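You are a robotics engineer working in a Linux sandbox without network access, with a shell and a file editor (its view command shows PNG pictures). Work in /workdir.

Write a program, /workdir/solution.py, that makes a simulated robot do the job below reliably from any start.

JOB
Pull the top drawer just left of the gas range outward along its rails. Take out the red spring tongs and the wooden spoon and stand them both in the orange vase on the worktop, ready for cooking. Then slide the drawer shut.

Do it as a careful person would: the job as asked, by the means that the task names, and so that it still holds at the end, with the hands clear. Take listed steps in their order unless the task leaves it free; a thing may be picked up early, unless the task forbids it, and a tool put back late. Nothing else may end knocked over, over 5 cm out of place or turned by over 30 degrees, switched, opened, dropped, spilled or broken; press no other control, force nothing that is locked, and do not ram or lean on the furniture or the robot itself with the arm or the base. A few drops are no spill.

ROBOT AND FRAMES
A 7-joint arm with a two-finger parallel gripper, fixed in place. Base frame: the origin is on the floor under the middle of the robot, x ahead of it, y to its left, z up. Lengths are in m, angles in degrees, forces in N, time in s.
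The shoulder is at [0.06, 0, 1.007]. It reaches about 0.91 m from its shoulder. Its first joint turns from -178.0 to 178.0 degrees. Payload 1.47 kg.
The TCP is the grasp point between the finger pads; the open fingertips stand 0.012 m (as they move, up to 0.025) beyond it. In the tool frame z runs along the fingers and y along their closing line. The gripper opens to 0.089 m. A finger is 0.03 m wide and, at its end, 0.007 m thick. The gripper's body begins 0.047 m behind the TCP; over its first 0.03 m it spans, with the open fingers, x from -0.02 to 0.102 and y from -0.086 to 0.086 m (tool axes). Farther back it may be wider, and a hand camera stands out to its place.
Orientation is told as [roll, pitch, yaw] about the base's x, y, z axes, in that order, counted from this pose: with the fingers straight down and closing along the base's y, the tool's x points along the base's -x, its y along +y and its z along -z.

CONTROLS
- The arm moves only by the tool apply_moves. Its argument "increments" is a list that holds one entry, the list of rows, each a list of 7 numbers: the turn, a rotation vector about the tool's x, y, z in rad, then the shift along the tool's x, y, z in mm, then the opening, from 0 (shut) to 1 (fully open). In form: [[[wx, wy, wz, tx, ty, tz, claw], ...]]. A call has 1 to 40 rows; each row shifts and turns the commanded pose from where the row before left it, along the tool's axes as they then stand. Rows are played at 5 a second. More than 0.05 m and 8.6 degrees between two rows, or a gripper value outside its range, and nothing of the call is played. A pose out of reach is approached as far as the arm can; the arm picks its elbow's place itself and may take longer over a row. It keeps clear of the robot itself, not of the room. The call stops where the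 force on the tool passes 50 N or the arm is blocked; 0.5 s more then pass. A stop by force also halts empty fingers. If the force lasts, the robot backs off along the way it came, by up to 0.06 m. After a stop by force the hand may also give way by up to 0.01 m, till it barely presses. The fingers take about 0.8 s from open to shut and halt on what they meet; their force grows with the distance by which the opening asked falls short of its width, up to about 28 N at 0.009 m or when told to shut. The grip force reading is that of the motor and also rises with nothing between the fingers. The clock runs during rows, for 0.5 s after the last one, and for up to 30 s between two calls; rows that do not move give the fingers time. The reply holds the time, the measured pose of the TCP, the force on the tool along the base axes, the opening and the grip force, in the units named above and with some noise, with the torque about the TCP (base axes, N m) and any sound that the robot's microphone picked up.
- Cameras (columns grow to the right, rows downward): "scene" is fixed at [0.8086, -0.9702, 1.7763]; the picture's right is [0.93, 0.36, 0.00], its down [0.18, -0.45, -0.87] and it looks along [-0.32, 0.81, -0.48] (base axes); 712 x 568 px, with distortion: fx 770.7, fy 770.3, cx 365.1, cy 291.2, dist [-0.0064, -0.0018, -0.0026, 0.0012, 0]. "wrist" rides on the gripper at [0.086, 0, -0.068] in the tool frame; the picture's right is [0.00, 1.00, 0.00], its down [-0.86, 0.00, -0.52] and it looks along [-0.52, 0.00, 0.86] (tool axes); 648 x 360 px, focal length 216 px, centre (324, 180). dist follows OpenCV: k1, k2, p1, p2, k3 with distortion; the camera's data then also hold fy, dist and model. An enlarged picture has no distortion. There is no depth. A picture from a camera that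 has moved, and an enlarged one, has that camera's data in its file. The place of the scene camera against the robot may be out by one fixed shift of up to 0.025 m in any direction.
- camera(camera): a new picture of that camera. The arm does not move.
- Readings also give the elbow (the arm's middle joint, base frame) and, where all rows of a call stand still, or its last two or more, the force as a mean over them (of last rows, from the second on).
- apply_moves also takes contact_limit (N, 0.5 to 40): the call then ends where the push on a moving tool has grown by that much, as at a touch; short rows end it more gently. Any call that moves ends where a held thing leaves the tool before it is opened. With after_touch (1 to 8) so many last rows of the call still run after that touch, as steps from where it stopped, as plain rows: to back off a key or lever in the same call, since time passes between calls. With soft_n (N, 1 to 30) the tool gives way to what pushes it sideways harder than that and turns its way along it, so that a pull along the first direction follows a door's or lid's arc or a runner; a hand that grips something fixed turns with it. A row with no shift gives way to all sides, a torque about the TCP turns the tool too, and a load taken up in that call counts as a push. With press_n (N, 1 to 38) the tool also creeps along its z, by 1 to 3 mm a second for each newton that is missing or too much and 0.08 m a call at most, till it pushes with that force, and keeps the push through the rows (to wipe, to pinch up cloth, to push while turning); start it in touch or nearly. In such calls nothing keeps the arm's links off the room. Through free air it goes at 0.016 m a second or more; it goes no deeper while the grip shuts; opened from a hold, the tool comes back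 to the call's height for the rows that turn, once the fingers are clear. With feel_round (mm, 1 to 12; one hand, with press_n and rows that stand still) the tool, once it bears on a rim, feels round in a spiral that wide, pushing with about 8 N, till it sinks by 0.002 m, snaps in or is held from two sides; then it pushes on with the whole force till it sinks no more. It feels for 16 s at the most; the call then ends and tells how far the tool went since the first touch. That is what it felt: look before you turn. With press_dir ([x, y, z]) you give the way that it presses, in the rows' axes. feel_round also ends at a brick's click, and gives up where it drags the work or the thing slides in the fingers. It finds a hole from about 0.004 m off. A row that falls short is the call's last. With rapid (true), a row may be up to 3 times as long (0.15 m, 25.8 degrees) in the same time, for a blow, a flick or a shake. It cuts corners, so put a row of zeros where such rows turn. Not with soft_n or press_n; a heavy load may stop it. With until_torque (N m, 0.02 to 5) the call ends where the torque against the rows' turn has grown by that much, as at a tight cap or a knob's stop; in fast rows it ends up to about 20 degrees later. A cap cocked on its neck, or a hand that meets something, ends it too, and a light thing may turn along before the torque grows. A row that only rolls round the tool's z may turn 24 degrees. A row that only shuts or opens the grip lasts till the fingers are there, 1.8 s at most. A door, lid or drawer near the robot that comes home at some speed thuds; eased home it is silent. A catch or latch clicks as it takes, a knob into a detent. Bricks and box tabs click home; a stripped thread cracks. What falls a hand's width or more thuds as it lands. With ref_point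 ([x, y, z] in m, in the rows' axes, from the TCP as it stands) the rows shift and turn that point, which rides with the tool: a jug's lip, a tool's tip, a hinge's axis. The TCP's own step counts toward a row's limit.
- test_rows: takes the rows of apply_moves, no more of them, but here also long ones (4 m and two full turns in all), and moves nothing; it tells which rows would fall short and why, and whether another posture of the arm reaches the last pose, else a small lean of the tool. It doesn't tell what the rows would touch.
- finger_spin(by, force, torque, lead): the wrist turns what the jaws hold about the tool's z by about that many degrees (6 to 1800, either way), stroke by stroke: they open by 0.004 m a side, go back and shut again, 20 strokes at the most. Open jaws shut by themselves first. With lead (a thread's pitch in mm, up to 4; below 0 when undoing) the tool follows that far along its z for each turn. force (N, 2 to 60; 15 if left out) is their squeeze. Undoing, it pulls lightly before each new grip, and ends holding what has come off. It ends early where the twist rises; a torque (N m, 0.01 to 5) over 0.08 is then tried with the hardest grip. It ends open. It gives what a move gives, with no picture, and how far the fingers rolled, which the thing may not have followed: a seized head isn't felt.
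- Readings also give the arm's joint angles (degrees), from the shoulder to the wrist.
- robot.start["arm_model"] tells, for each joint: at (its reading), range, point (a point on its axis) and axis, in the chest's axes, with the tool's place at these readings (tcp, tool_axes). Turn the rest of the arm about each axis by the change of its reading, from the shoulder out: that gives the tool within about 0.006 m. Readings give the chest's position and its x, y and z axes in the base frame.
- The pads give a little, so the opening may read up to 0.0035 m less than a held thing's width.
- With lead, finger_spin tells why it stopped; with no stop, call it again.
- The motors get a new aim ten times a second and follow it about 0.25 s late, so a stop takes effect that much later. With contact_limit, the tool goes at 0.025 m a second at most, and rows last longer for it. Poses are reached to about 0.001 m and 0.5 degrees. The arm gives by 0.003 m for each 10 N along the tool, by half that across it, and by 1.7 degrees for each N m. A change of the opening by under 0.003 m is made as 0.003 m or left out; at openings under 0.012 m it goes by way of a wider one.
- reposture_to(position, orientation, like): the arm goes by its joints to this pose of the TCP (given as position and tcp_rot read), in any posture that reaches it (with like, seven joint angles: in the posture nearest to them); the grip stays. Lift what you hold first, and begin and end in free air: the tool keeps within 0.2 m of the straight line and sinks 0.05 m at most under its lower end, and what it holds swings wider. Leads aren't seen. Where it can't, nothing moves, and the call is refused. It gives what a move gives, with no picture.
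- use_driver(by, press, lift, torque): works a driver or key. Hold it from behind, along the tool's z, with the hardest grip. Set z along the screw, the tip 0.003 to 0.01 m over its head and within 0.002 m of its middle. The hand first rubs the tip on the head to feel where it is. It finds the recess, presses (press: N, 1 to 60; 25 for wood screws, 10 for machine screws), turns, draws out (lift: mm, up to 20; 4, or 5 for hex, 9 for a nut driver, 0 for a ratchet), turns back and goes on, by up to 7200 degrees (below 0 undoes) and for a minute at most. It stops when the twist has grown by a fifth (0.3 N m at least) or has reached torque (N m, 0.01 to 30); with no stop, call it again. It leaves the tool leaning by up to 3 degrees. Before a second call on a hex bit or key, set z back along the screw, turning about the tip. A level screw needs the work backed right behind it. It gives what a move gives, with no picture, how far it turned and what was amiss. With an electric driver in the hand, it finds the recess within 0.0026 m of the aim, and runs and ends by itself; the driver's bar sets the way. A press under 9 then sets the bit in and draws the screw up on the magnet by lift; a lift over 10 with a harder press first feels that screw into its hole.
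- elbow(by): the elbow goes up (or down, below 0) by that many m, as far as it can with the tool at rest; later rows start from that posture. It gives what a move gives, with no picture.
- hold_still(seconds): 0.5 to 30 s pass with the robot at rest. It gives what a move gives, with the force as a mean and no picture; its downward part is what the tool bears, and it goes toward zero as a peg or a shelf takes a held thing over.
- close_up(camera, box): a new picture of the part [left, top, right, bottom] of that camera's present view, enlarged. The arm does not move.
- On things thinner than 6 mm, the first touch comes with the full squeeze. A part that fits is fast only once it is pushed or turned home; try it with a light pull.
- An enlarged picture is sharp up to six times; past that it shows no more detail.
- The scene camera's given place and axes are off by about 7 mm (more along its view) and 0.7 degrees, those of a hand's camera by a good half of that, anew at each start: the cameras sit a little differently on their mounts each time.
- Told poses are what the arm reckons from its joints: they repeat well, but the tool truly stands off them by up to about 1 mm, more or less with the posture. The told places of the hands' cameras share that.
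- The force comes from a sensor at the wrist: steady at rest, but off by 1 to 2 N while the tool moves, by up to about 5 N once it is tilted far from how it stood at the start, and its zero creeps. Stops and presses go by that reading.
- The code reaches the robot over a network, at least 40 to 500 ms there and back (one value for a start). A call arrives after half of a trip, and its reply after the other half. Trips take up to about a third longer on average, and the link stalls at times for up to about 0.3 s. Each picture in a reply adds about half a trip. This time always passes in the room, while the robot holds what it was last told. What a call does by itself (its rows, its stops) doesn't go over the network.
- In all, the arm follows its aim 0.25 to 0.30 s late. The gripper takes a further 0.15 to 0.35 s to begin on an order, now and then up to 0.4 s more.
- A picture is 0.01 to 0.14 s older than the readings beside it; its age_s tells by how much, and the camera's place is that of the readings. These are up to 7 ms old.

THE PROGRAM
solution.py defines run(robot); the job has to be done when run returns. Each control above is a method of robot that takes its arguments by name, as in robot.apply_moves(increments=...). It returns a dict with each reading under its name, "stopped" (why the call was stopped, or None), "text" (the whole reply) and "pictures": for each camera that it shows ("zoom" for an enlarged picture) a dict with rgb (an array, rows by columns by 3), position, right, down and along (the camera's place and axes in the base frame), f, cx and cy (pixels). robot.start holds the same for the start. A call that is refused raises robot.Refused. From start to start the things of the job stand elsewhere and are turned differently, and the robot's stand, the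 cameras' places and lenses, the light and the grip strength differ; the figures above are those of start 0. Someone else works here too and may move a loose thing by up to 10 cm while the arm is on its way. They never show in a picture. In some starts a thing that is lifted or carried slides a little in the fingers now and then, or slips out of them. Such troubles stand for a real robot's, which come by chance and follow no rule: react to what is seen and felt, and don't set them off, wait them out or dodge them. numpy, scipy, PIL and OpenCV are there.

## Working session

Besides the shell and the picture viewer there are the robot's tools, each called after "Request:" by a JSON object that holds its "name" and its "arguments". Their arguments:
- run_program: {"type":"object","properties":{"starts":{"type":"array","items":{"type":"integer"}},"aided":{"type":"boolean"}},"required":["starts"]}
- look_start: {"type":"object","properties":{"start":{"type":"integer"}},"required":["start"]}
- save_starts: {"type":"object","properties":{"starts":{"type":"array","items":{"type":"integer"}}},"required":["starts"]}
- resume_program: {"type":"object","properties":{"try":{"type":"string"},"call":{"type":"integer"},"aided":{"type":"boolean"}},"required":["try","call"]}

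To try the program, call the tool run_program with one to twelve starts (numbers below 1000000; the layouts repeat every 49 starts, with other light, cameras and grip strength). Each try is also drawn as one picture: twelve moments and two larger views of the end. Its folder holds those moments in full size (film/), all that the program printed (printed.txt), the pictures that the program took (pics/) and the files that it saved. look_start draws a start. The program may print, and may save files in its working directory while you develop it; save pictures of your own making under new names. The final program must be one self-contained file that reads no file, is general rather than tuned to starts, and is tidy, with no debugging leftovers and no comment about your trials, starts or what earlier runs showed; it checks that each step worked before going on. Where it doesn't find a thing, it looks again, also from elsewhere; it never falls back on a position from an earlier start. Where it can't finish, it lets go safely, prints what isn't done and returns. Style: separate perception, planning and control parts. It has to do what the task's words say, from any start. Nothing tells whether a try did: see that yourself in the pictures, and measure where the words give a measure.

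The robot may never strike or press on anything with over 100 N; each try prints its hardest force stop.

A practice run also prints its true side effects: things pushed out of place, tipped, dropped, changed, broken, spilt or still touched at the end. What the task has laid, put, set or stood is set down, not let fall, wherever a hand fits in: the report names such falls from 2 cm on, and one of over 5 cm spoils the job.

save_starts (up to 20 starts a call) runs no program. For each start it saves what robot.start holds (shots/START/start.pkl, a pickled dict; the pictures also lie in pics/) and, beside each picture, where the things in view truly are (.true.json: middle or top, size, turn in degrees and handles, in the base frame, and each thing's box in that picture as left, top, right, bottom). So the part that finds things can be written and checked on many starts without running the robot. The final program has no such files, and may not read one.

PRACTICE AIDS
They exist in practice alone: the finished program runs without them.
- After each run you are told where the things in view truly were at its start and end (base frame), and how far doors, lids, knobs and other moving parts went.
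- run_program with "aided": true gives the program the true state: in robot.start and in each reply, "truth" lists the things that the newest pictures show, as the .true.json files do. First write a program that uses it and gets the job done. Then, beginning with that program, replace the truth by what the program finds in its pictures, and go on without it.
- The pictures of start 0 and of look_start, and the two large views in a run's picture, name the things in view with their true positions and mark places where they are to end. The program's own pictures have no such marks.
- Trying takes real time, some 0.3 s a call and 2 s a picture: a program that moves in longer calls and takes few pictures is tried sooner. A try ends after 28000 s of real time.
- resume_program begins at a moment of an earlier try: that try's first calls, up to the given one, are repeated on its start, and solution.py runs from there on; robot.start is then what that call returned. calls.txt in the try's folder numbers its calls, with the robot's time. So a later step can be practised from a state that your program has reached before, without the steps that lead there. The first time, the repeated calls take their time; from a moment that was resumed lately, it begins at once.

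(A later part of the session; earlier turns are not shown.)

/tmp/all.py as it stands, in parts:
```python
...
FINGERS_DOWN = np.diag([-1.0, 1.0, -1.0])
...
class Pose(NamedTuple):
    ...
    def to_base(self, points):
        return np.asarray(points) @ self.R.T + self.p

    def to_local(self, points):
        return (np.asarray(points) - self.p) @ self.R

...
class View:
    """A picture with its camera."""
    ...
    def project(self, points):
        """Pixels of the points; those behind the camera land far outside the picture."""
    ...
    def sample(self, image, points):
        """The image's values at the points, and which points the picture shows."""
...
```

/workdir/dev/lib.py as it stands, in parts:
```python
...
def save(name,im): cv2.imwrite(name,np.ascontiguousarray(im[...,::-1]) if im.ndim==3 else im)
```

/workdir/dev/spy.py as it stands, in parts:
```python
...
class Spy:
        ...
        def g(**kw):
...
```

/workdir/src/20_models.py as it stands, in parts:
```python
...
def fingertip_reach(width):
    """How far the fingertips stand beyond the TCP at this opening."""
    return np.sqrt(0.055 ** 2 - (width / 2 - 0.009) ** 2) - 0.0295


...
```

```bash
cd /workdir && cat src/60_control.py src/70_job.py dev/p8.py dev/spy.py dev/lib.py dev/cases.py dev/plan_all.py
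```

```text
# ======================================================================
# Control
# ======================================================================

class Hand:
    """Moves the robot and keeps its latest readings."""

    def __init__(self, robot, arm):
        self.robot, self.arm = robot, arm
        self._note(robot.start)
        self.claw = float(np.clip(self.width / FULL_OPENING, 0, 1))

    def _note(self, reply):
        turned = Rotation.from_euler("xyz", reply["tcp_rot"], degrees=True).as_matrix()
        self.pose = Pose(np.array(reply["position"], float), turned @ FINGERS_DOWN)
        self.q = np.radians(reply["joint angles"])
        self.force = np.array(reply["force"], float)
        self.torque = np.array(reply["torque"], float)
        self.width = float(reply["grip_width"])
        self.squeeze = float(reply["grasp_force"])
        self.stopped = reply["stopped"]
        return not self.stopped

    def _play(self, rows, **options):
        for first in range(0, len(rows), 40):
            if not self._note(self.robot.apply_moves(increments=[rows[first:first + 40]], **options)):
                return False
        return True

    def glide(self, poses, step=0.03, angle=7.0, **options):
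        """Straight moves of the tool through the poses; False if something stopped them."""
        path = subdivide([self.pose, *poses], step, angle)
        rows = [[*map(float, first.R.T @ turn_between(first.R, second.R)),
                 *map(float, 1000 * first.to_local(second.p)), self.claw]
                for first, second in zip(path, path[1:])]
        return self._play(rows, **options)

    def shift(self, shift, **options):
        return self.glide([self.pose.shifted(shift)], **options)

    def set_width(self, width):
        self.claw = float(np.clip(width / FULL_OPENING, 0, 1))
        return self._play([[0.0] * 6 + [self.claw]])

    def rest(self, seconds=0.5):
        self._note(self.robot.hold_still(seconds=seconds))

    def swing(self, corners):
        """Moves by the joints through the corner postures, in hops that stay near a straight line."""
        return all(self._hop(first, second) for first, second in zip(corners, corners[1:]))

    def _hop(self, first, second, depth=0):
        places = self.arm.tool_at(np.linspace(first, second, 11))[0]
        bulge = np.linalg.norm(places - np.linspace(places[0], places[-1], 11), axis=1).max()
        sink = min(places[0, 2], places[-1, 2]) - places[:, 2].min()
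        if bulge < 0.08 and sink < 0.025 and np.abs(second - first).max() < 1.6:
            goal = self.arm.pose_at(second)
            with warnings.catch_warnings():
                warnings.simplefilter("ignore")
                angles = Rotation.from_matrix(goal.R @ FINGERS_DOWN).as_euler("xyz", degrees=True)
            try:
                return self._note(self.robot.reposture_to(
                    position=goal.p.tolist(), orientation=angles.tolist(), like=np.degrees(second).tolist()))
            except self.robot.Refused as refusal:
                self.stopped = str(refusal)
                if depth >= 3:
                    return False
        middle = (first + second) / 2
        return self._hop(first, middle, depth + 1) and self._hop(middle, second, depth + 1)

    def look(self, camera="wrist"):
        picture = self.robot.camera(camera=camera)["pictures"][camera]
        return View(picture, self.width if camera == "wrist" else None)


class Job:
    """The steps of the job, each with its checks and its way of recovering."""

    def __init__(self, robot):
        self.hand = Hand(robot, Arm(robot.start))
        self.kitchen = self.motion = None
        self.things = {}

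    # ------------------------------------------------------------------ moving about

    def go_to(self, posture, shape=None):
        way = self.motion.route(self.hand.q, posture, hand_shape(self.hand.width) if shape is None else shape)
        if not way:
            raise Mishap("no clear way")
        self.insist(self.hand.swing(way))

    def insist(self, went_well):
        if not went_well:
            raise Mishap(self.hand.stopped or "a check failed")

    def finish_way(self, way):
        """Goes on from the nearest pose of a way to its end, whatever stopped the hand before."""
        for _ in range(2):
            nearest = int(np.argmin([np.linalg.norm(pose.p - self.hand.pose.p) for pose in way]))
            if self.hand.glide(way[min(nearest + 1, len(way) - 1):], step=0.025):
                return

    def view_from(self, eyes, points):
        """A picture of the points from one of the places, both told in the kitchen's axes, or None."""
        frame, width = self.kitchen.frame, self.hand.width
        way = plan_view(self.motion, self.hand.q, frame.to_base(eyes), frame.to_base(points), hand_shape(width), width)
        return self.hand.look() if way and self.hand.swing(way) else None

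    # ------------------------------------------------------------------ the drawer

    def slide_drawer(self, goal):
        """Slides the drawer to the goal by its handle, or by its front board where the handle is out of reach."""
        kitchen, hand = self.kitchen, self.hand
        for _ in range(5):
            if abs(kitchen.pull - goal) < (0.015 if goal else 0.001):
                return
            plans = [plan_slide(self.motion, hand.q, bar_grips(kitchen), BAR_OPENING, goal, ("bar",))]
            if not plans[0] or abs(plans[0].goal - goal) > 0.01:
                plans.append(plan_slide(self.motion, hand.q, front_grips(kitchen), FRONT_OPENING, goal, ("front",)))
            plan = min(filter(None, plans), key=lambda plan: abs(plan.goal - goal), default=None)
            if not plan:
                return
            try:
                self.slide_once(plan)
            except Mishap as mishap:
                print("The drawer:", mishap)

    def slide_once(self, plan):
        kitchen, hand = self.kitchen, self.hand
        hand.set_width(plan.opening)
        self.go_to(plan.posture)
        grip = self.aim_at_drawer(plan)
        try:
            self.insist(hand.glide([grip.backed(0.03)], step=0.02) and hand.glide([grip], contact_limit=8))
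            hand.set_width(0)
            self.insist(0.007 < hand.width < plan.opening - 0.012)
            start, way = kitchen.pull, np.sign(plan.goal - kitchen.pull)
            homing = plan.goal == 0
            gripped = hand.pose
            moved = hand.glide([gripped.shifted((start - plan.goal - 0.02 * homing) * kitchen.u)], step=0.016)
            if moved and homing:
                hand.shift(0.04 * kitchen.u, step=0.004, contact_limit=10)
            kitchen.pull = max(start + (gripped.p - hand.pose.p) @ kitchen.u - 0.004 * way, 0)
            if homing and hand.stopped and kitchen.pull < 0.012:
                kitchen.pull = 0.0
        finally:
            hand.set_width(plan.opening)
            hand.glide([hand.pose.backed(0.07)])

    # ------------------------------------------------------------------ the utensils

    def note(self, thing):
        self.things[thing.kind.name] = thing
        self.kitchen.loose[thing.kind.name] = thing.spheres

    def forget(self, kind):
        self.things.pop(kind.name, None)
        self.kitchen.loose.pop(kind.name, None)

    def bring_to_vase(self, kind):
        planner = UtensilPlanner(self.motion, kind)
        for _ in range(10):
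            thing = self.find(kind)
            move = planner.next_move(self.hand.q, thing)
            if not move:
                raise Trouble(f"no grip on the {kind.name} is within reach")
            try:
                self.take(thing, move)
                if not move.carry:
                    self.drag(move)
                elif move.laid:
                    self.lift_and_carry(kind, move)
                    self.lay(move)
                else:
                    self.lift_and_carry(kind, move)
                    return self.stand(kind, move)
            except Mishap as mishap:
                print(f"The {kind.name}: {mishap}")
        raise Trouble(f"the {kind.name} would not go into the vase")

    def take(self, thing, move):
        """Goes down to the utensil till the fingertips touch what it lies on, and closes the jaws."""
        hand, grip, way = self.hand, move.grip, move.pick.way_in
        hand.set_width(grip.opening)
        self.go_to(move.pick.first)
        way = self.aim_at_thing(thing, way)
        try:
            self.insist(hand.glide(way[:-2], step=0.025))
            way = self.aim_at_thing(thing, move.pick.way_in)
            hand.glide([*way[-3:], way[-1].shifted(-0.005 * UP)], contact_limit=3)
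            self.insist(hand.pose.p[2] < way[-1].p[2] + 0.004)
            hand.shift(0.0006 * UP)
            hand.set_width(0)
            self.check_hold(grip)
        except Mishap:
            hand.set_width(grip.opening)
            self.finish_way(way[::-1])
            raise
        self.forget(thing.kind)

    def check_hold(self, grip):
        if not 0.4 * grip.width < self.hand.width < 1.3 * grip.width + 0.004:
            raise Mishap("it is not between the fingers")

    def drag(self, move):
        way = [pose.shifted(0.002 * UP) for pose in move.pick.way_out]
        self.hand.glide(way[1:], step=0.012)
        self.hand.set_width(move.grip.opening)
        self.finish_way(move.put.way_out)
        self.note(move.laid)

    def lift_and_carry(self, kind, move):
        hand, way = self.hand, move.pick.way_out
        if not (hand.glide(way[1:3], step=0.01) and hand.glide(way[3:], step=0.02)):
            reason = hand.stopped
            self.finish_way(way)
            raise Mishap(reason)
        self.check_hold(move.grip)
        self.insist(hand.swing([hand.q, *move.carry[1:]]))
        self.check_hold(move.grip)

    def lay(self, move):
        hand, way = self.hand, move.put.way_in
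        if hand.glide(way[:-2], step=0.02):
            hand.glide([*way[-2:], way[-1].shifted(-0.005 * UP)], contact_limit=3)
        hand.set_width(move.grip.opening)
        self.finish_way(move.put.way_out)
        self.note(move.laid)

    def stand(self, kind, move):
        hand, kitchen = self.hand, self.kitchen
        poses = [tool.carry(move.grip.held) for tool in move.put.way_in]
        self.insist(hand.glide(move.put.way_in[:HOVER_STEP + 1], step=0.02))
        planned = kitchen.vase
        held = self.aim_at_vase(kind, move.grip.held)
        tool = held.inverse()
        poses = [pose.shifted(kitchen.vase - planned) for pose in poses]
        self.insist(hand.glide([poses[HOVER_STEP].carry(tool)], step=0.01))
        facing = unit(-poses[-1].R[:, 2] * [1, 1, 0])
        neck, feet = room_in_vase(kitchen, facing)
        way = poses[HOVER_STEP + 1:]
        for foot in feet:
            if way is None:
                way = standing_way(facing, np.zeros(3), neck, foot)[-3:]
                hand.glide([hand.pose.shifted(0.03 * UP), way[0].carry(tool)], step=0.012)
            way.append(way[-1].shifted(-0.02 * way[-1].R[:, 0]))
            hand.glide([pose.carry(tool) for pose in way], contact_limit=3)
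            short = hand.pose.to_base(held.p)[2] - VASE_FLOOR_Z
            print("short %.0f" % (short * 1000), end=" ")
            if short < 0.012:
                break
            way = None
        standing = hand.pose.carry(held)
        hand.set_width(move.grip.opening)
        offset = hand.pose.p - move.put.way_out[0].p
        hand.glide([Pose(pose.p + offset, hand.pose.R) for pose in move.put.way_out[1:]], step=0.015)
        self.check_standing(kind, standing)


def true_thing(robot,k,kind):
    t=robot.truth.get(kind.name)
    if not t: return None
    a=np.radians(t['yaw']); c=np.array(t['centre'])
    if kind is TONGS:
        h=np.array(t['handles'][0]); s=np.sign((h-c)@heading(a+np.pi/2))
        c=c+s*.014*heading(a+np.pi/2)-.0065*heading(a)
    return Thing.lying(kind,c,a,WORKTOP_Z if c[2]>.9 else TRAY_FLOOR_Z)
def gdesc(g):
    c=g.tool.p+g.tool.R[:,2]*g.tool.p[2]/-g.tool.R[2,2]; z=g.held.R[:,0]
    return 'L%.0f y%.0f t%.0f c%d r%.0f'%(c[0]*1e3,c[1]*1e3,np.degrees(np.arcsin(-z[2])),np.sign(z[0]),np.degrees(np.arccos(np.clip(g.tool.R[:,1]@g.held.R[1],-1,1))))
class Dev(Job):
    def pic(s,tag,cam='wrist'): log('TAG',tag,cam); return s.hand.look(cam)
    def zoom(s,tag):
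        robot=s.hand.robot;k=s.kitchen; log('TAG',tag,'zoom')
        sv=View(robot.start['pictures']['scene']); c=sv.project(k.vase+[0,0,.16]); r=.29*sv.focal[0]/np.linalg.norm(k.vase-sv.camera.p)
        robot.close_up(camera='scene',box=[int(max(0,c[0]-r)),int(max(0,c[1]-r)),int(min(sv.size[0],c[0]+r)),int(min(sv.size[1],c[1]+r))])
    def aim_at_drawer(s,plan): s.pic('pregrip'); return plan.grip
    def top(s):
        d=s.kitchen.pull; log('TAG top')
        s.view_from([(-d/2+0.02,v,z) for z in (1.04,1.09) for v in (0,-.04,.04)],[(u,v,.735) for u in (0.07-d,0.03) for v in (-.16,0,.16)])
    def find(s,kind):
        robot=s.hand.robot;k=s.kitchen
        if kind.name in s.things: s.pic('after')
        elif getattr(s,'lost',0):
            s.hand.rest(1); s.pic('lost','scene'); t=robot.truth[kind.name]; print('LIES',np.round(k.frame.to_local(t['centre']),2),'tilt',t['tilt'],t['foot_top_z'],end=' ')
            if t['centre'][2]>.9: c=k.frame.to_local(t['centre']); log('TAG worktop'); s.view_from([(c[0]-b,c[1],1.25) for b in (0,.1,.2)],[c+[x,y,0] for x in(-.15,.15) for y in (-.15,.15)])
            else: s.top()
        else: s.top()
        s.lost=0
        k.pull=robot.truth['pan cabinet right drawer']['now']; k.vase=np.array(robot.truth['vase']['centre'])
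        for kd in (TONGS,SPOON,TURNER):
            if kd.name not in s.done and true_thing(robot,k,kd): s.note(true_thing(robot,k,kd))
        return s.things[kind.name]
    def aim_at_thing(s,thing,way):
        s.pic('aim'); t=true_thing(s.hand.robot,s.kitchen,thing.kind); d=np.linalg.norm(t.ends-thing.ends,axis=1).max()
        if d>.004: raise Mishap('MOVED %.3f at z %.2f'%(d,s.hand.pose.p[2]))
        return way
    def inhand(s,kind):
        t=s.hand.robot.truth[kind.name]; return s.hand.pose.to_local(t['centre']),s.hand.pose.to_local(t['handles'][0])
    def take(s,thing,move):
        print('\n'+thing.kind.name[0],'stand' if not move.laid else 'lay' if move.carry else 'drag',gdesc(move.grip),end=' '); log('PLAN',gdesc(move.grip))
        Job.take(s,thing,move); s.c0=s.inhand(thing.kind); s.lost=1
        print('dz%.1f w%.1f'%((s.hand.pose.p[2]-move.pick.way_in[-1].p[2])*1000,s.hand.width*1000),end=' ')
    def slip(s,kind):
        c,h=s.inhand(kind); print('slip',np.round((c-s.c0[0])*1000).astype(int)[[0,2]],np.round((h-s.c0[1])*1000).astype(int)[[0,2]],end=' '); return c,h
    def lay(s,move): s.slip(move.laid.kind); Job.lay(s,move)
    def aim_at_vase(s,kind,held):
        s.pic('hover'); s.zoom('hover'); c,h=s.slip(kind); c0,h0=s.c0
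        v=np.array(s.hand.robot.truth['vase']['centre'])
        if np.linalg.norm(v-s.kitchen.vase)>.003: print('VASEMOVED',(v-s.kitchen.vase).round(3),end=' ')
        s.kitchen.vase=v
        if max(np.linalg.norm(c-c0),np.linalg.norm(h-h0))<.003: return held
        a=np.cross(h0-c0,h-c)[1]/np.linalg.norm(h-c)**2; R=turn([0,a,0])
        return Pose(h+R@(held.p-h0),R@held.R)
    def check_standing(s,kind,pose):
        s.pic('stood'); s.zoom('stood'); t=s.hand.robot.truth[kind.name]; print('foot',t['foot_top_z'][0],end=' ')
        s.kitchen.loose[kind.name]=pose.place(kind.shape); s.kitchen.leaning=unit(pose.R[:,0]*[1,1,0]); s.done.add(kind.name); s.lost=0
def run(robot):
    robot=Spy(robot)
    try:
        j=Dev(robot); j.done=set()
        dr=robot.truth['pan cabinet right drawer']; H=np.array(dr['handles'][0]); u=-unit(dr['axis'])
        k=j.kitchen=Kitchen(H,np.arctan2(u[1],u[0])); k.vase=np.array(robot.truth['vase']['centre']); j.motion=Motion(j.hand.arm,k)
        j.slide_drawer(min(0.39,widest_pull(k,0.006)))
        for kind in (TONGS,SPOON):
            try: j.bring_to_vase(kind)
            except Trouble as e: print(e)
        j.slide_drawer(0.0); j.pic('end','scene')
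    finally: robot.save()

import pickle as _pickle, time as _time
_LOG=[]
def log(*a): _LOG.append(' '.join(str(x) for x in a))
class Spy:
    """dev only: logs every call"""
    def __init__(s,robot):
        s._r=robot; s.start=robot.start; s.Refused=robot.Refused; s.log=[('start',{},robot.start)]; s.truth={}; s._t(robot.start); s.n=0; s.cpu=_time.process_time()
    def _t(s,rep):
        for t in rep.get('truth',[]) or []: s.truth[t['name']]=t
    def __getattr__(s,name):
        f=getattr(s._r,name)
        def g(**kw):
            cpu=_time.process_time()-s.cpu
            try: rep=f(**kw)
            except s.Refused as e:
                log('  REFUSED',name,e,np.round(kw.get('like',[]),0)); raise
            s.cpu=_time.process_time()
            s.n+=1; s._t(rep); s.log.append((name,kw,rep))
            if 'position' in rep and name not in('camera','close_up'):
                log('  #%d %s t%.0f'%(s.n,name[:5],rep['t']),'cpu%.0f'%cpu if cpu>2 else '',rep['position'],'F',rep['force'],'w',rep['grip_width'],'q',np.round(rep['joint angles']).astype(int).tolist(),('dq%.0f'%np.abs(np.array(kw['like'])-rep['joint angles']).max()) if 'like' in kw else '',{k:v for k,v in kw.items() if k in('contact_limit','soft_n')} or '','STOP '+rep['stopped'][:110] if rep['stopped'] else '',[l for l in rep['text'].split('\n') if 'sound' in l or 'heard' in l] or '')
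            return rep
        return g
    def save(s):
        _pickle.dump(s.log,open('log.pkl','wb')); open('calls.log','w').write('\n'.join(_LOG)+'\n')
import sys,glob,pickle,os,json
sys.path.insert(0,'/workdir')
_src=''.join(open(f).read() for f in sorted(glob.glob('/workdir/src/*.py')))
exec(compile(_src,'/tmp/all.py','exec'))
open('/tmp/all.py','w').write(_src)
from layouts import layout, start as start_of
def true_kitchen(s):
    H,u,v,V,_=layout(s%49); k=Kitchen(H,np.arctan2(u[1],u[0])); k.vase=V; return k
def pics(run):
    L=pickle.load(open(f'/workdir/runs/{run}/log.pkl','rb')); T={}; out=[]; last={}
    for n,(c,kw,rep) in enumerate(L):
        for t in rep.get('truth',[]) or []: T[t['name']]=t
        last={**last,**rep}
        for name,p in (rep.get('pictures') or {}).items():
            out.append((n,name,p,last,dict(T)))
    return out
def save(name,im): cv2.imwrite(name,np.ascontiguousarray(im[...,::-1]) if im.ndim==3 else im)
exec(open('/workdir/dev/lib.py').read())
import time
SUR={int(k):v for k,v in json.load(open('/workdir/dev/survey.json')).items()}
def case(s):
    k=true_kitchen(s); st=start_of(s%49); arm=Arm(st); m=Motion(arm,k); k.pull=min(.39,widest_pull(k,.006))
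    d=SUR.get(s)
    if not d or 'tongs' not in d:
        keys=[x for x in sorted(SUR) if 'tongs' in SUR[x]]; d=SUR[keys[s%len(keys)]]
    T={}
    for kind in (TONGS,SPOON,TURNER):
        u,v,yaw=d[kind.name]; a=k.angle+np.radians(yaw); c=k.at(u-k.pull,v,0)
        if kind is TONGS: c=c-.014*heading(a+np.pi/2)-.0065*heading(a)
        T[kind.name]=Thing.lying(kind,c,a,TRAY_FLOOR_Z); k.loose[kind.name]=T[kind.name].spheres
    return k,m,T,np.radians(st['joint angles']),d
def gdesc(g):
    c=g.tool.p+g.tool.R[:,2]*g.tool.p[2]/-g.tool.R[2,2]
    return 'L%.3f y%+.2f tilt%+.0f cam%+d roll%+.0f'%(c[0],c[1],np.degrees(np.arcsin(-g.tool.R[0,2])),np.sign(g.tool.R[0,0]),np.degrees(np.arctan2(g.tool.R[1,2],-g.tool.R[2,2])))
def gdesc(g):
    c=g.tool.p+g.tool.R[:,2]*g.tool.p[2]/-g.tool.R[2,2]; z=g.held.R[:,0]
    return 'L%.0f y%.0f t%.0f c%d r%.0f'%(c[0]*1e3,c[1]*1e3,np.degrees(np.arcsin(-z[2])),np.sign(z[0]),np.degrees(np.arccos(np.clip(g.tool.R[:,1]@g.held.R[1],-1,1))))
exec(open('/workdir/dev/cases.py').read())
for s in map(int,sys.argv[1:]):
    k,m,T,q,d=case(s); out=[]; 
    for kind in (TONGS,SPOON):
        t0=time.time(); P=UtensilPlanner(m,kind); th=T[kind.name]; msg=[]
        for _ in range(4):
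            mv=P.next_move(q,th)
            if not mv: msg.append('NONE'); break
            msg.append(('stand' if not mv.laid else 'lay' if mv.carry else 'drag')+' '+gdesc(mv.grip)+' %.1f'%mv.pick.cost); q=mv.put.last
            if not mv.laid: break
            th=mv.laid; k.loose[kind.name]=th.spheres
        out.append('%s %.0fs: '%(kind.name[0],time.time()-t0)+', '.join(msg))
        del k.loose[kind.name]
        k.leaning=unit((k.vase-m.arm.shoulder)*[1,1,0])
    print(s,' | '.join(out),flush=True)
```

```bash
cd /workdir && ls runs | tr '\n' ' ' && cat dev/mont.py layouts.py && mkdir -p /tmp/v && python - <<'E'
exec(open('/workdir/dev/lib.py').read())
ims=[]
for s in (0,3,8,11,13,15,19,22,27,30,35,40):
    st=start_of(s); a=st['pictures']['scene']['rgb']; b=st['pictures']['wrist']['rgb']
    a=cv2.resize(np.asarray(a),(400,300),interpolation=cv2.INTER_AREA); b=cv2.resize(np.asarray(b),(400,222),interpolation=cv2.INTER_AREA)
    im=np.vstack([a,b]).copy(); cv2.putText(im,str(s),(5,20),0,.7,(255,0,0),2); ims.append(im)
save('/tmp/v/a.png',np.vstack([np.hstack(ims[i:i+4]) for i in (0,4,8)]))
E
```

```text
004_start0 005_start9 006_start9 007_start32 008_start44 009_start13 009_start14 009_start18 009_start26 010_start0 010_start1 010_start17 010_start20 010_start24 010_start25 010_start26 010_start3 010_start34 010_start4 010_start41 010_start45 011_start1 012_start1 012_start14 013_start14 013_start2 013_start20 013_start25 013_start26 013_start34 013_start37 013_start41 013_start43 013_start5 013_start6 013_start7 import sys,glob
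from PIL import Image, ImageDraw
def mont(files,out,cols=3,size=None):
    ims=[Image.open(f).convert('RGB') for f in files]
    w,h=size or ims[0].size
    W=Image.new('RGB',(cols*w,((len(ims)+cols-1)//cols)*h))
    for i,(im,f) in enumerate(zip(ims,files)):
        im=im.copy(); 
        sc=min(w/im.width,h/im.height); im=im.resize((int(im.width*sc),int(im.height*sc)))
        ImageDraw.Draw(im).text((2,2),'/'.join(f.split('/')[-3::2]),fill=(0,255,0))
        W.paste(im,((i%cols)*w,(i//cols)*h))
    W.save(out)
if __name__=='__main__':
    mont(sys.argv[3:],sys.argv[1],int(sys.argv[2]))
import pickle,json,numpy as np
def layout(s):
    th={}
    for c in ('scene','wrist'):
        for t in json.load(open(f'/workdir/shots/{s}/pics/000_{c}.true.json'))['things']: th[t['name']]=t
    dr=th['pan cabinet right drawer']
    H=np.array(dr['handles'][0]); u=-np.array(dr['axis']); u/=np.linalg.norm(u); v=np.cross([0,0,1],u)
    return H,u,v,np.array(th['vase']['centre']),th
def start(s): return pickle.load(open(f'/workdir/shots/{s}/start.pkl','rb'))
if __name__=='__main__':
  for s in range(49):
    H,u,v,V,th=layout(s)
    k=lambda p:np.round([(p-H)@u,(p-H)@v],3)
    print(s,'yaw',round(np.degrees(np.arctan2(u[1],u[0]))),'base',k(np.zeros(3)),'shoulder',k(np.array([.06,0,0])),'vase',k(V),'dist',round(np.hypot(V[0]-.06,V[1]),2),'cam',k(start(s)['pictures']['scene']['position']))
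```

View /tmp/v/a.png

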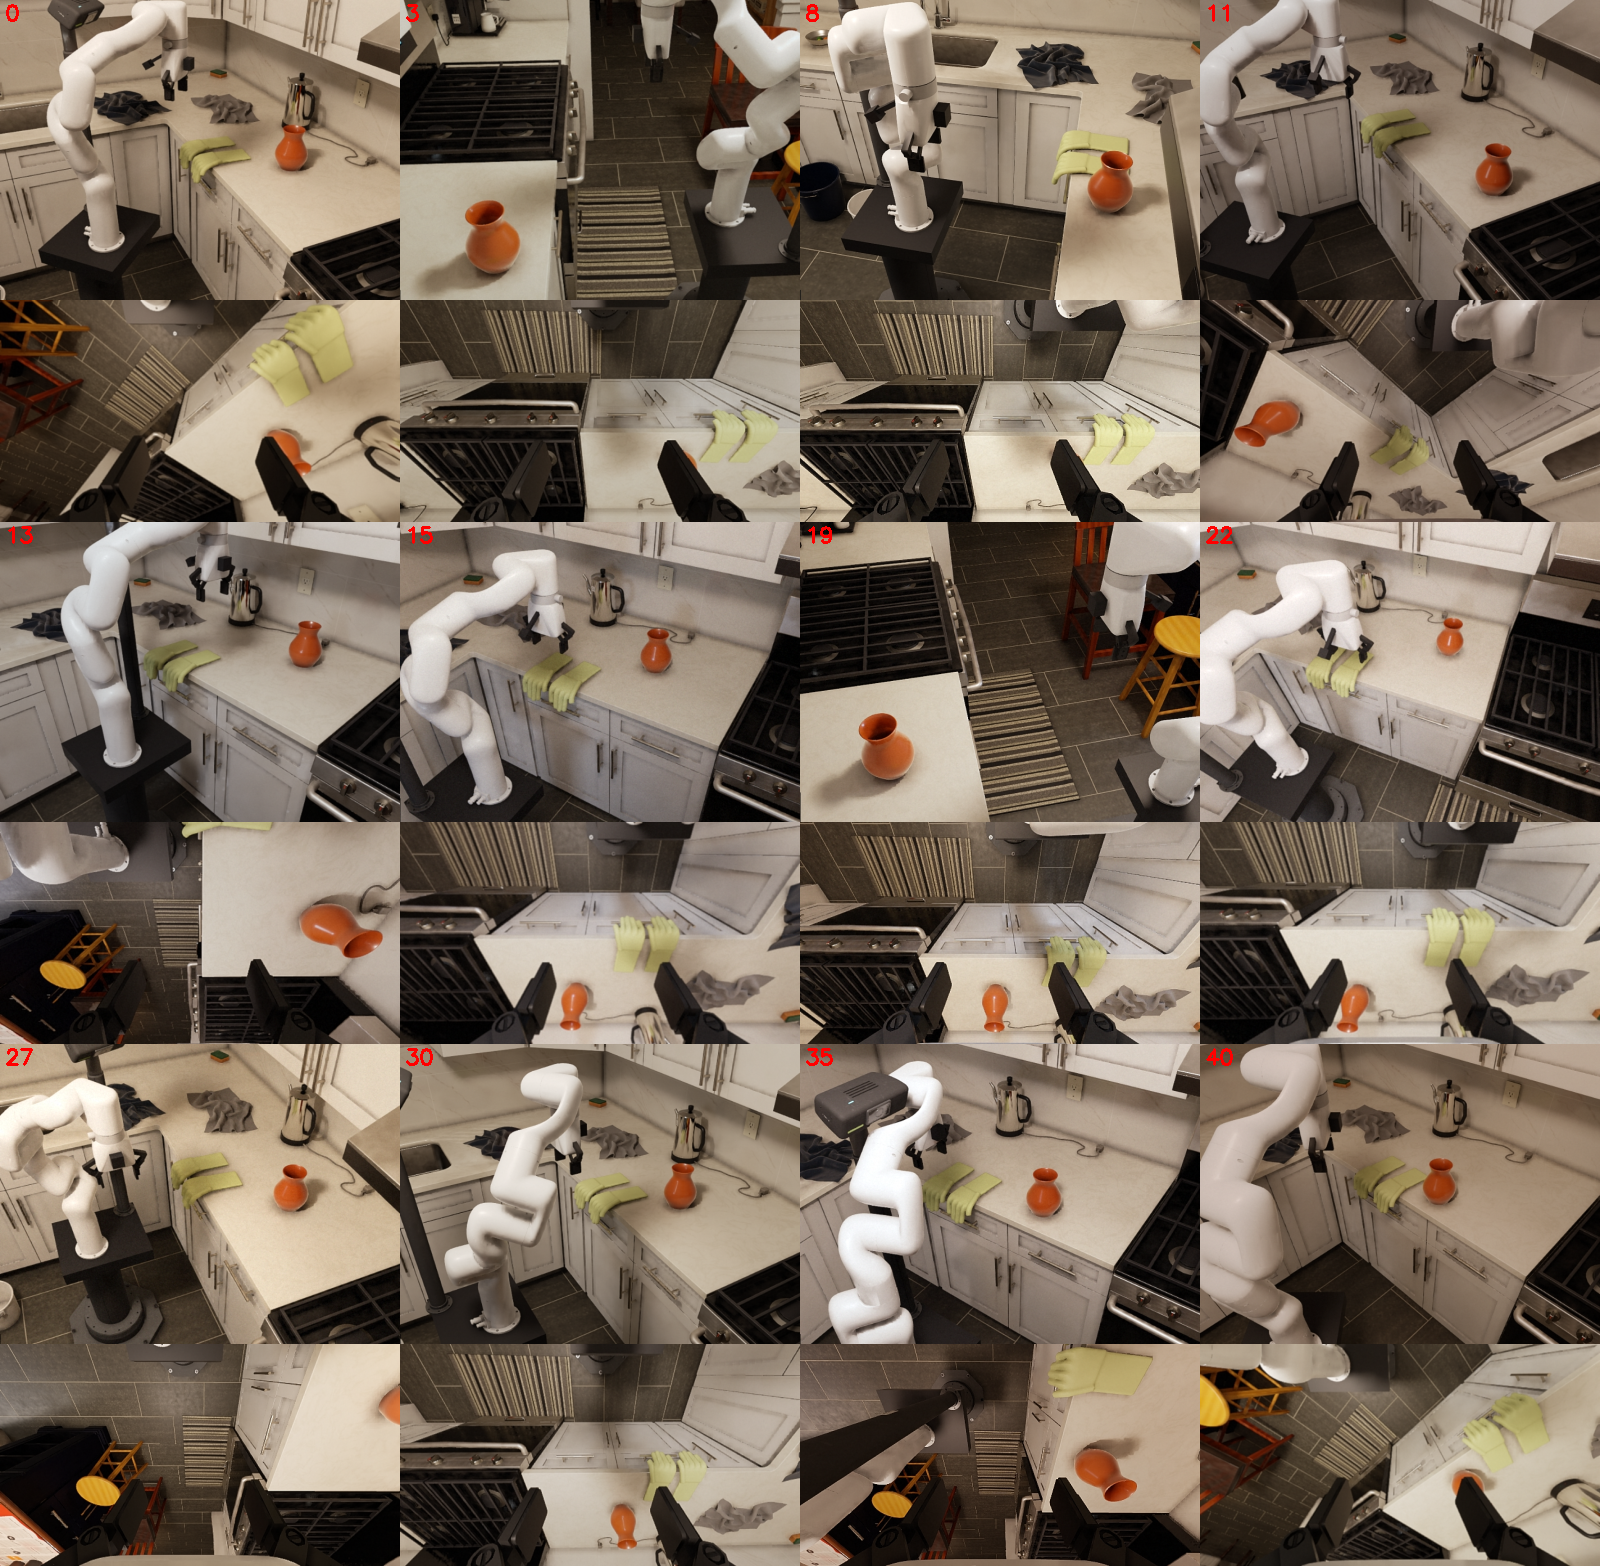

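```bash
cd /workdir && python - <<'E'
exec(open('/workdir/dev/lib.py').read())
rows=[]
for s in range(0,49,6):
    st=start_of(s); p=st['pictures']['wrist']; 
    R=Rotation.from_euler('xyz',st['tcp_rot'],degrees=True).as_matrix()@FINGERS_DOWN; P=Pose(np.array(st['position']),R)
    print(s,P.to_local(p['position']).round(4),(R.T@p['along']).round(4),(R.T@p['right']).round(4),p['f'],p['cx'],p['cy'],np.shape(p['rgb']),[k for k in p if k not in('rgb','position','right','down','along','f','cx','cy')],st['grip_width'], np.shape(st['pictures']['scene']['rgb']))
ims=[]
for s in (13,15,19,27,30,40):
    im=np.asarray(start_of(s)['pictures']['wrist']['rgb']).astype(float)[190:360,150:500]
    im=(255*(im/255)**.55).astype(np.uint8); ims.append(cv2.resize(im,None,fx=2.2,fy=2.2,interpolation=cv2.INTER_CUBIC))
save('/tmp/v/a.png',np.vstack([np.hstack(ims[i:i+2]) for i in (0,2,4)]))
E
```

```text
0 [ 0.0865  0.0001 -0.0679] [-0.5173  0.001   0.8558] [ 4.e-04  1.e+00 -8.e-04] 216.0 324.0 180.0 (360, 648, 3) ['age_s'] 0.0888 (568, 712, 3)
6 [ 0.0871 -0.0001 -0.0677] [-0.5154 -0.0012  0.857 ] [-1.3e-03  1.0e+00  6.0e-04] 216.0 324.0 180.0 (360, 648, 3) ['age_s'] 0.0889 (568, 712, 3)
12 [ 0.0868 -0.0001 -0.0677] [-0.519  -0.001   0.8548] [-8.e-04  1.e+00  6.e-04] 216.0 324.0 180.0 (360, 648, 3) ['age_s'] 0.0888 (568, 712, 3)
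18 [ 0.0868  0.0002 -0.0678] [-0.5172  0.      0.8558] [1.6e-03 1.0e+00 9.0e-04] 216.0 324.0 180.0 (360, 648, 3) ['age_s'] 0.0889 (568, 712, 3)
24 [ 0.0863  0.0002 -0.0678] [-0.5169 -0.001   0.8561] [1.0e-04 1.0e+00 1.2e-03] 216.0 324.0 180.0 (360, 648, 3) ['age_s'] 0.0889 (568, 712, 3)
30 [ 0.0864 -0.0003 -0.0679] [-0.5168  0.0012  0.8561] [-5.0e-04  1.0e+00 -1.8e-03] 216.0 324.0 180.0 (360, 648, 3) ['age_s'] 0.0888 (568, 712, 3)
36 [ 0.086   0.0002 -0.0676] [-5.17e-01 -2.00e-04  8.56e-01] [-5.e-04  1.e+00 -1.e-04] 216.0 324.0 180.0 (360, 648, 3) ['age_s'] 0.0888 (568, 712, 3)
42 [ 0.0865  0.0004 -0.0679] [-5.17e-01 -6.00e-04  8.56e-01] [-1.5e-03  1.0e+00 -1.0e-04] 216.0 324.0 180.0 (360, 648, 3) ['age_s'] 0.0888 (568, 712, 3)
48 [ 0.0868 -0.0004 -0.0677] [-0.5165  0.0014  0.8563] [ 1.2e-03  1.0e+00 -9.0e-04] 216.0 324.0 180.0 (360, 648, 3) ['age_s'] 0.0887 (568, 712, 3)
```

View /tmp/v/a.png

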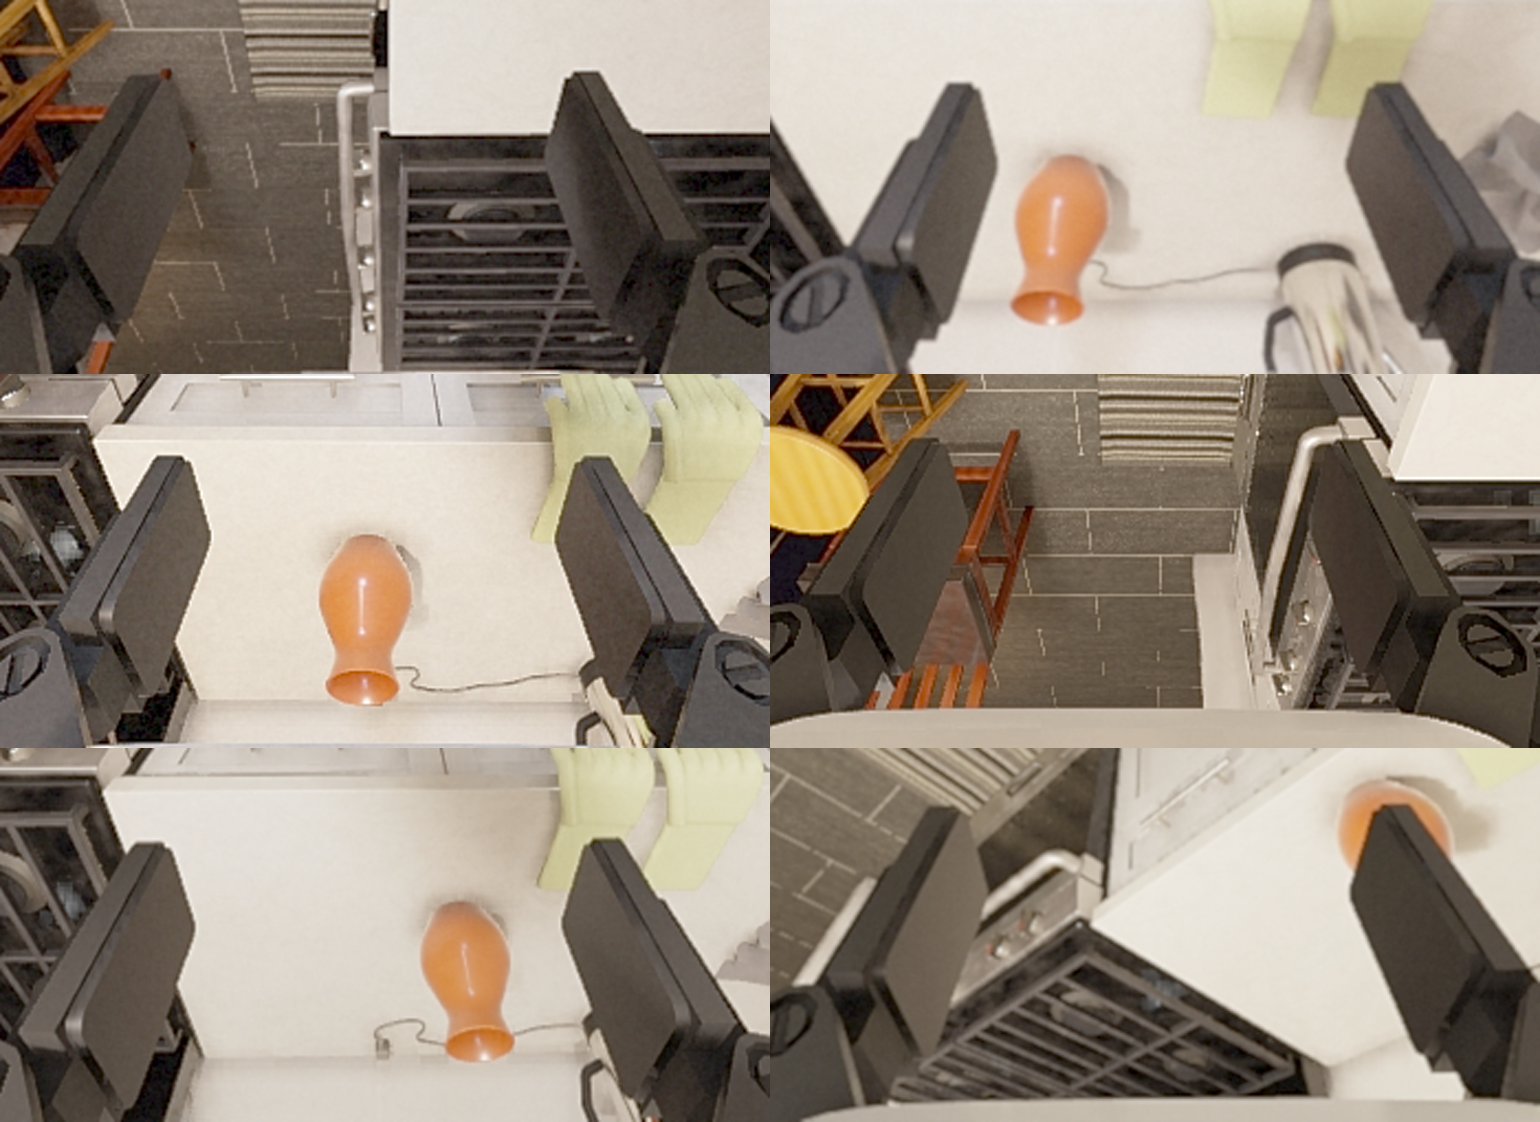

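```bash
cd /workdir
cat > /tmp/f1.py <<'E'
exec(open('/workdir/dev/lib.py').read())
def search(score,spans,steps,rounds=4):
    steps=np.array(steps,float)
    axes=[np.arange(-int(round(sp/st)),int(round(sp/st))+1)*st for sp,st in zip(spans,steps)]
    best=np.zeros(len(steps))
    for _ in range(rounds):
        grid=best+np.stack(np.meshgrid(*axes,indexing='ij'),-1).reshape(-1,len(steps))
        sc=np.concatenate([score(part) for part in np.array_split(grid,len(grid)//2000+1)])
        best=grid[np.argmax(sc)]; steps=steps/2.5; axes=[np.arange(-3,4)*st for st in steps]
    return best,sc.max()
def finger_edges(width,xn=.015,xf=-.015,th=.007,dz=0,pad=0):
    half,tip=width/2,fingertip_reach(width)+dz
    segs=[((xn,half+.002,tip),(xn,half+th-.001,tip),4,(0,0,1)),
          ((xn-.004,half+pad,tip),(xf+.005,half+pad,tip),8,(0,-1,0)),
          ((xf,half+pad,tip-.006),(xf,half+pad,tip-.03),8,(0,-1,0)),
          ((xn,half+th,tip-.002),(xn,half+th,tip-.015),6,(0,1,0))]
    P=[];N=[]
    for a,b,n,out in segs:
        for sd in(-1,1):
            P.append(np.linspace(a,b,n)*[1,sd,1]); N.append(np.tile(np.array(out)*[1,sd,1],(n,1)))
    return np.vstack(P),np.vstack(N)
def tool_of(st):
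    R=Rotation.from_euler('xyz',st['tcp_rot'],degrees=True).as_matrix()@FINGERS_DOWN; return Pose(np.array(st['position']),R)
def calib(p,tool,w,**kw):
    v=View(p); g=cv2.GaussianBlur(v.rgb.astype(np.float32).mean(2),(0,0),.7)
    P,N=finger_edges(w,**kw); a=tool.to_base(P+.0006*N); b=tool.to_base(P-.0006*N)
    def score(d):
        sh=(d@tool.R.T)[:,None]
        A=v.sample(g,a-sh)[0];B=v.sample(g,b-sh)[0]
        return np.tanh((A-B)/60).mean(1)
    return search(score,[.009]*3,[.001]*3),v,P
if __name__=='__main__':
    D=[];ims=[]
    for s in range(49):
        st=start_of(s); tool=tool_of(st); (d,sc),v,P=calib(st['pictures']['wrist'],tool,st['grip_width'])
        D.append([*d*1000,sc])
        if s in(15,19,30,22):
            im=cv2.resize((255*(v.rgb/255)**.6).astype(np.uint8),None,fx=6,fy=6,interpolation=cv2.INTER_CUBIC)
            for x,y in (v.project(tool.to_base(P-d))+.5)*6-.5: cv2.circle(im,(int(round(x)),int(round(y))),2,(255,0,0),-1)
            ims.append(np.hstack([im[210*6:330*6,190*6:270*6],im[210*6:330*6,385*6:465*6]]))
    D=np.array(D); print(np.c_[np.arange(49),D].round(2)[np.argsort(-D[:,3])]); g=D[:,3]>.3; print(g.sum(),D[g].mean(0),D[g].std(0))
    save('/tmp/v/a.png',np.vstack([np.hstack(ims[:2]),np.hstack(ims[2:])]))
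E
OMP_NUM_THREADS=1 python /tmp/f1.py | awk 'NR%3==1 || NR>48'
```

```text
[[ 6.   -0.6   2.46  1.3   0.93]
 [15.    4.22 -4.6   0.54  0.87]
 [22.    1.    2.6  -0.7   0.85]
 [31.    1.94 -2.06 -4.94  0.81]
 [30.    1.4   0.94  6.36  0.68]
 [28.   -0.79  2.5   5.54  0.6 ]
 [39.   -1.19  2.54  3.46  0.56]
 [32.   -2.34  1.06 -3.5   0.54]
 [25.   -5.13  1.46  1.53  0.53]
 [36.    2.7   1.16  1.84  0.51]
 [33.    0.1  -3.16  1.06  0.49]
 [38.    4.2   3.4  -3.44  0.47]
 [35.   -3.66  0.6   1.82  0.43]
 [26.    1.66 -1.94  0.34  0.35]
 [27.    1.5   4.06 -2.56  0.29]
 [14.   -3.9   1.84 -1.92  0.27]
 [44.   -7.76 -7.94  1.07  0.14]]
42 [-0.55333333 -0.57714286  1.91390476  0.60206593] [3.46494826 2.66212293 4.02523954 0.17498903]
```

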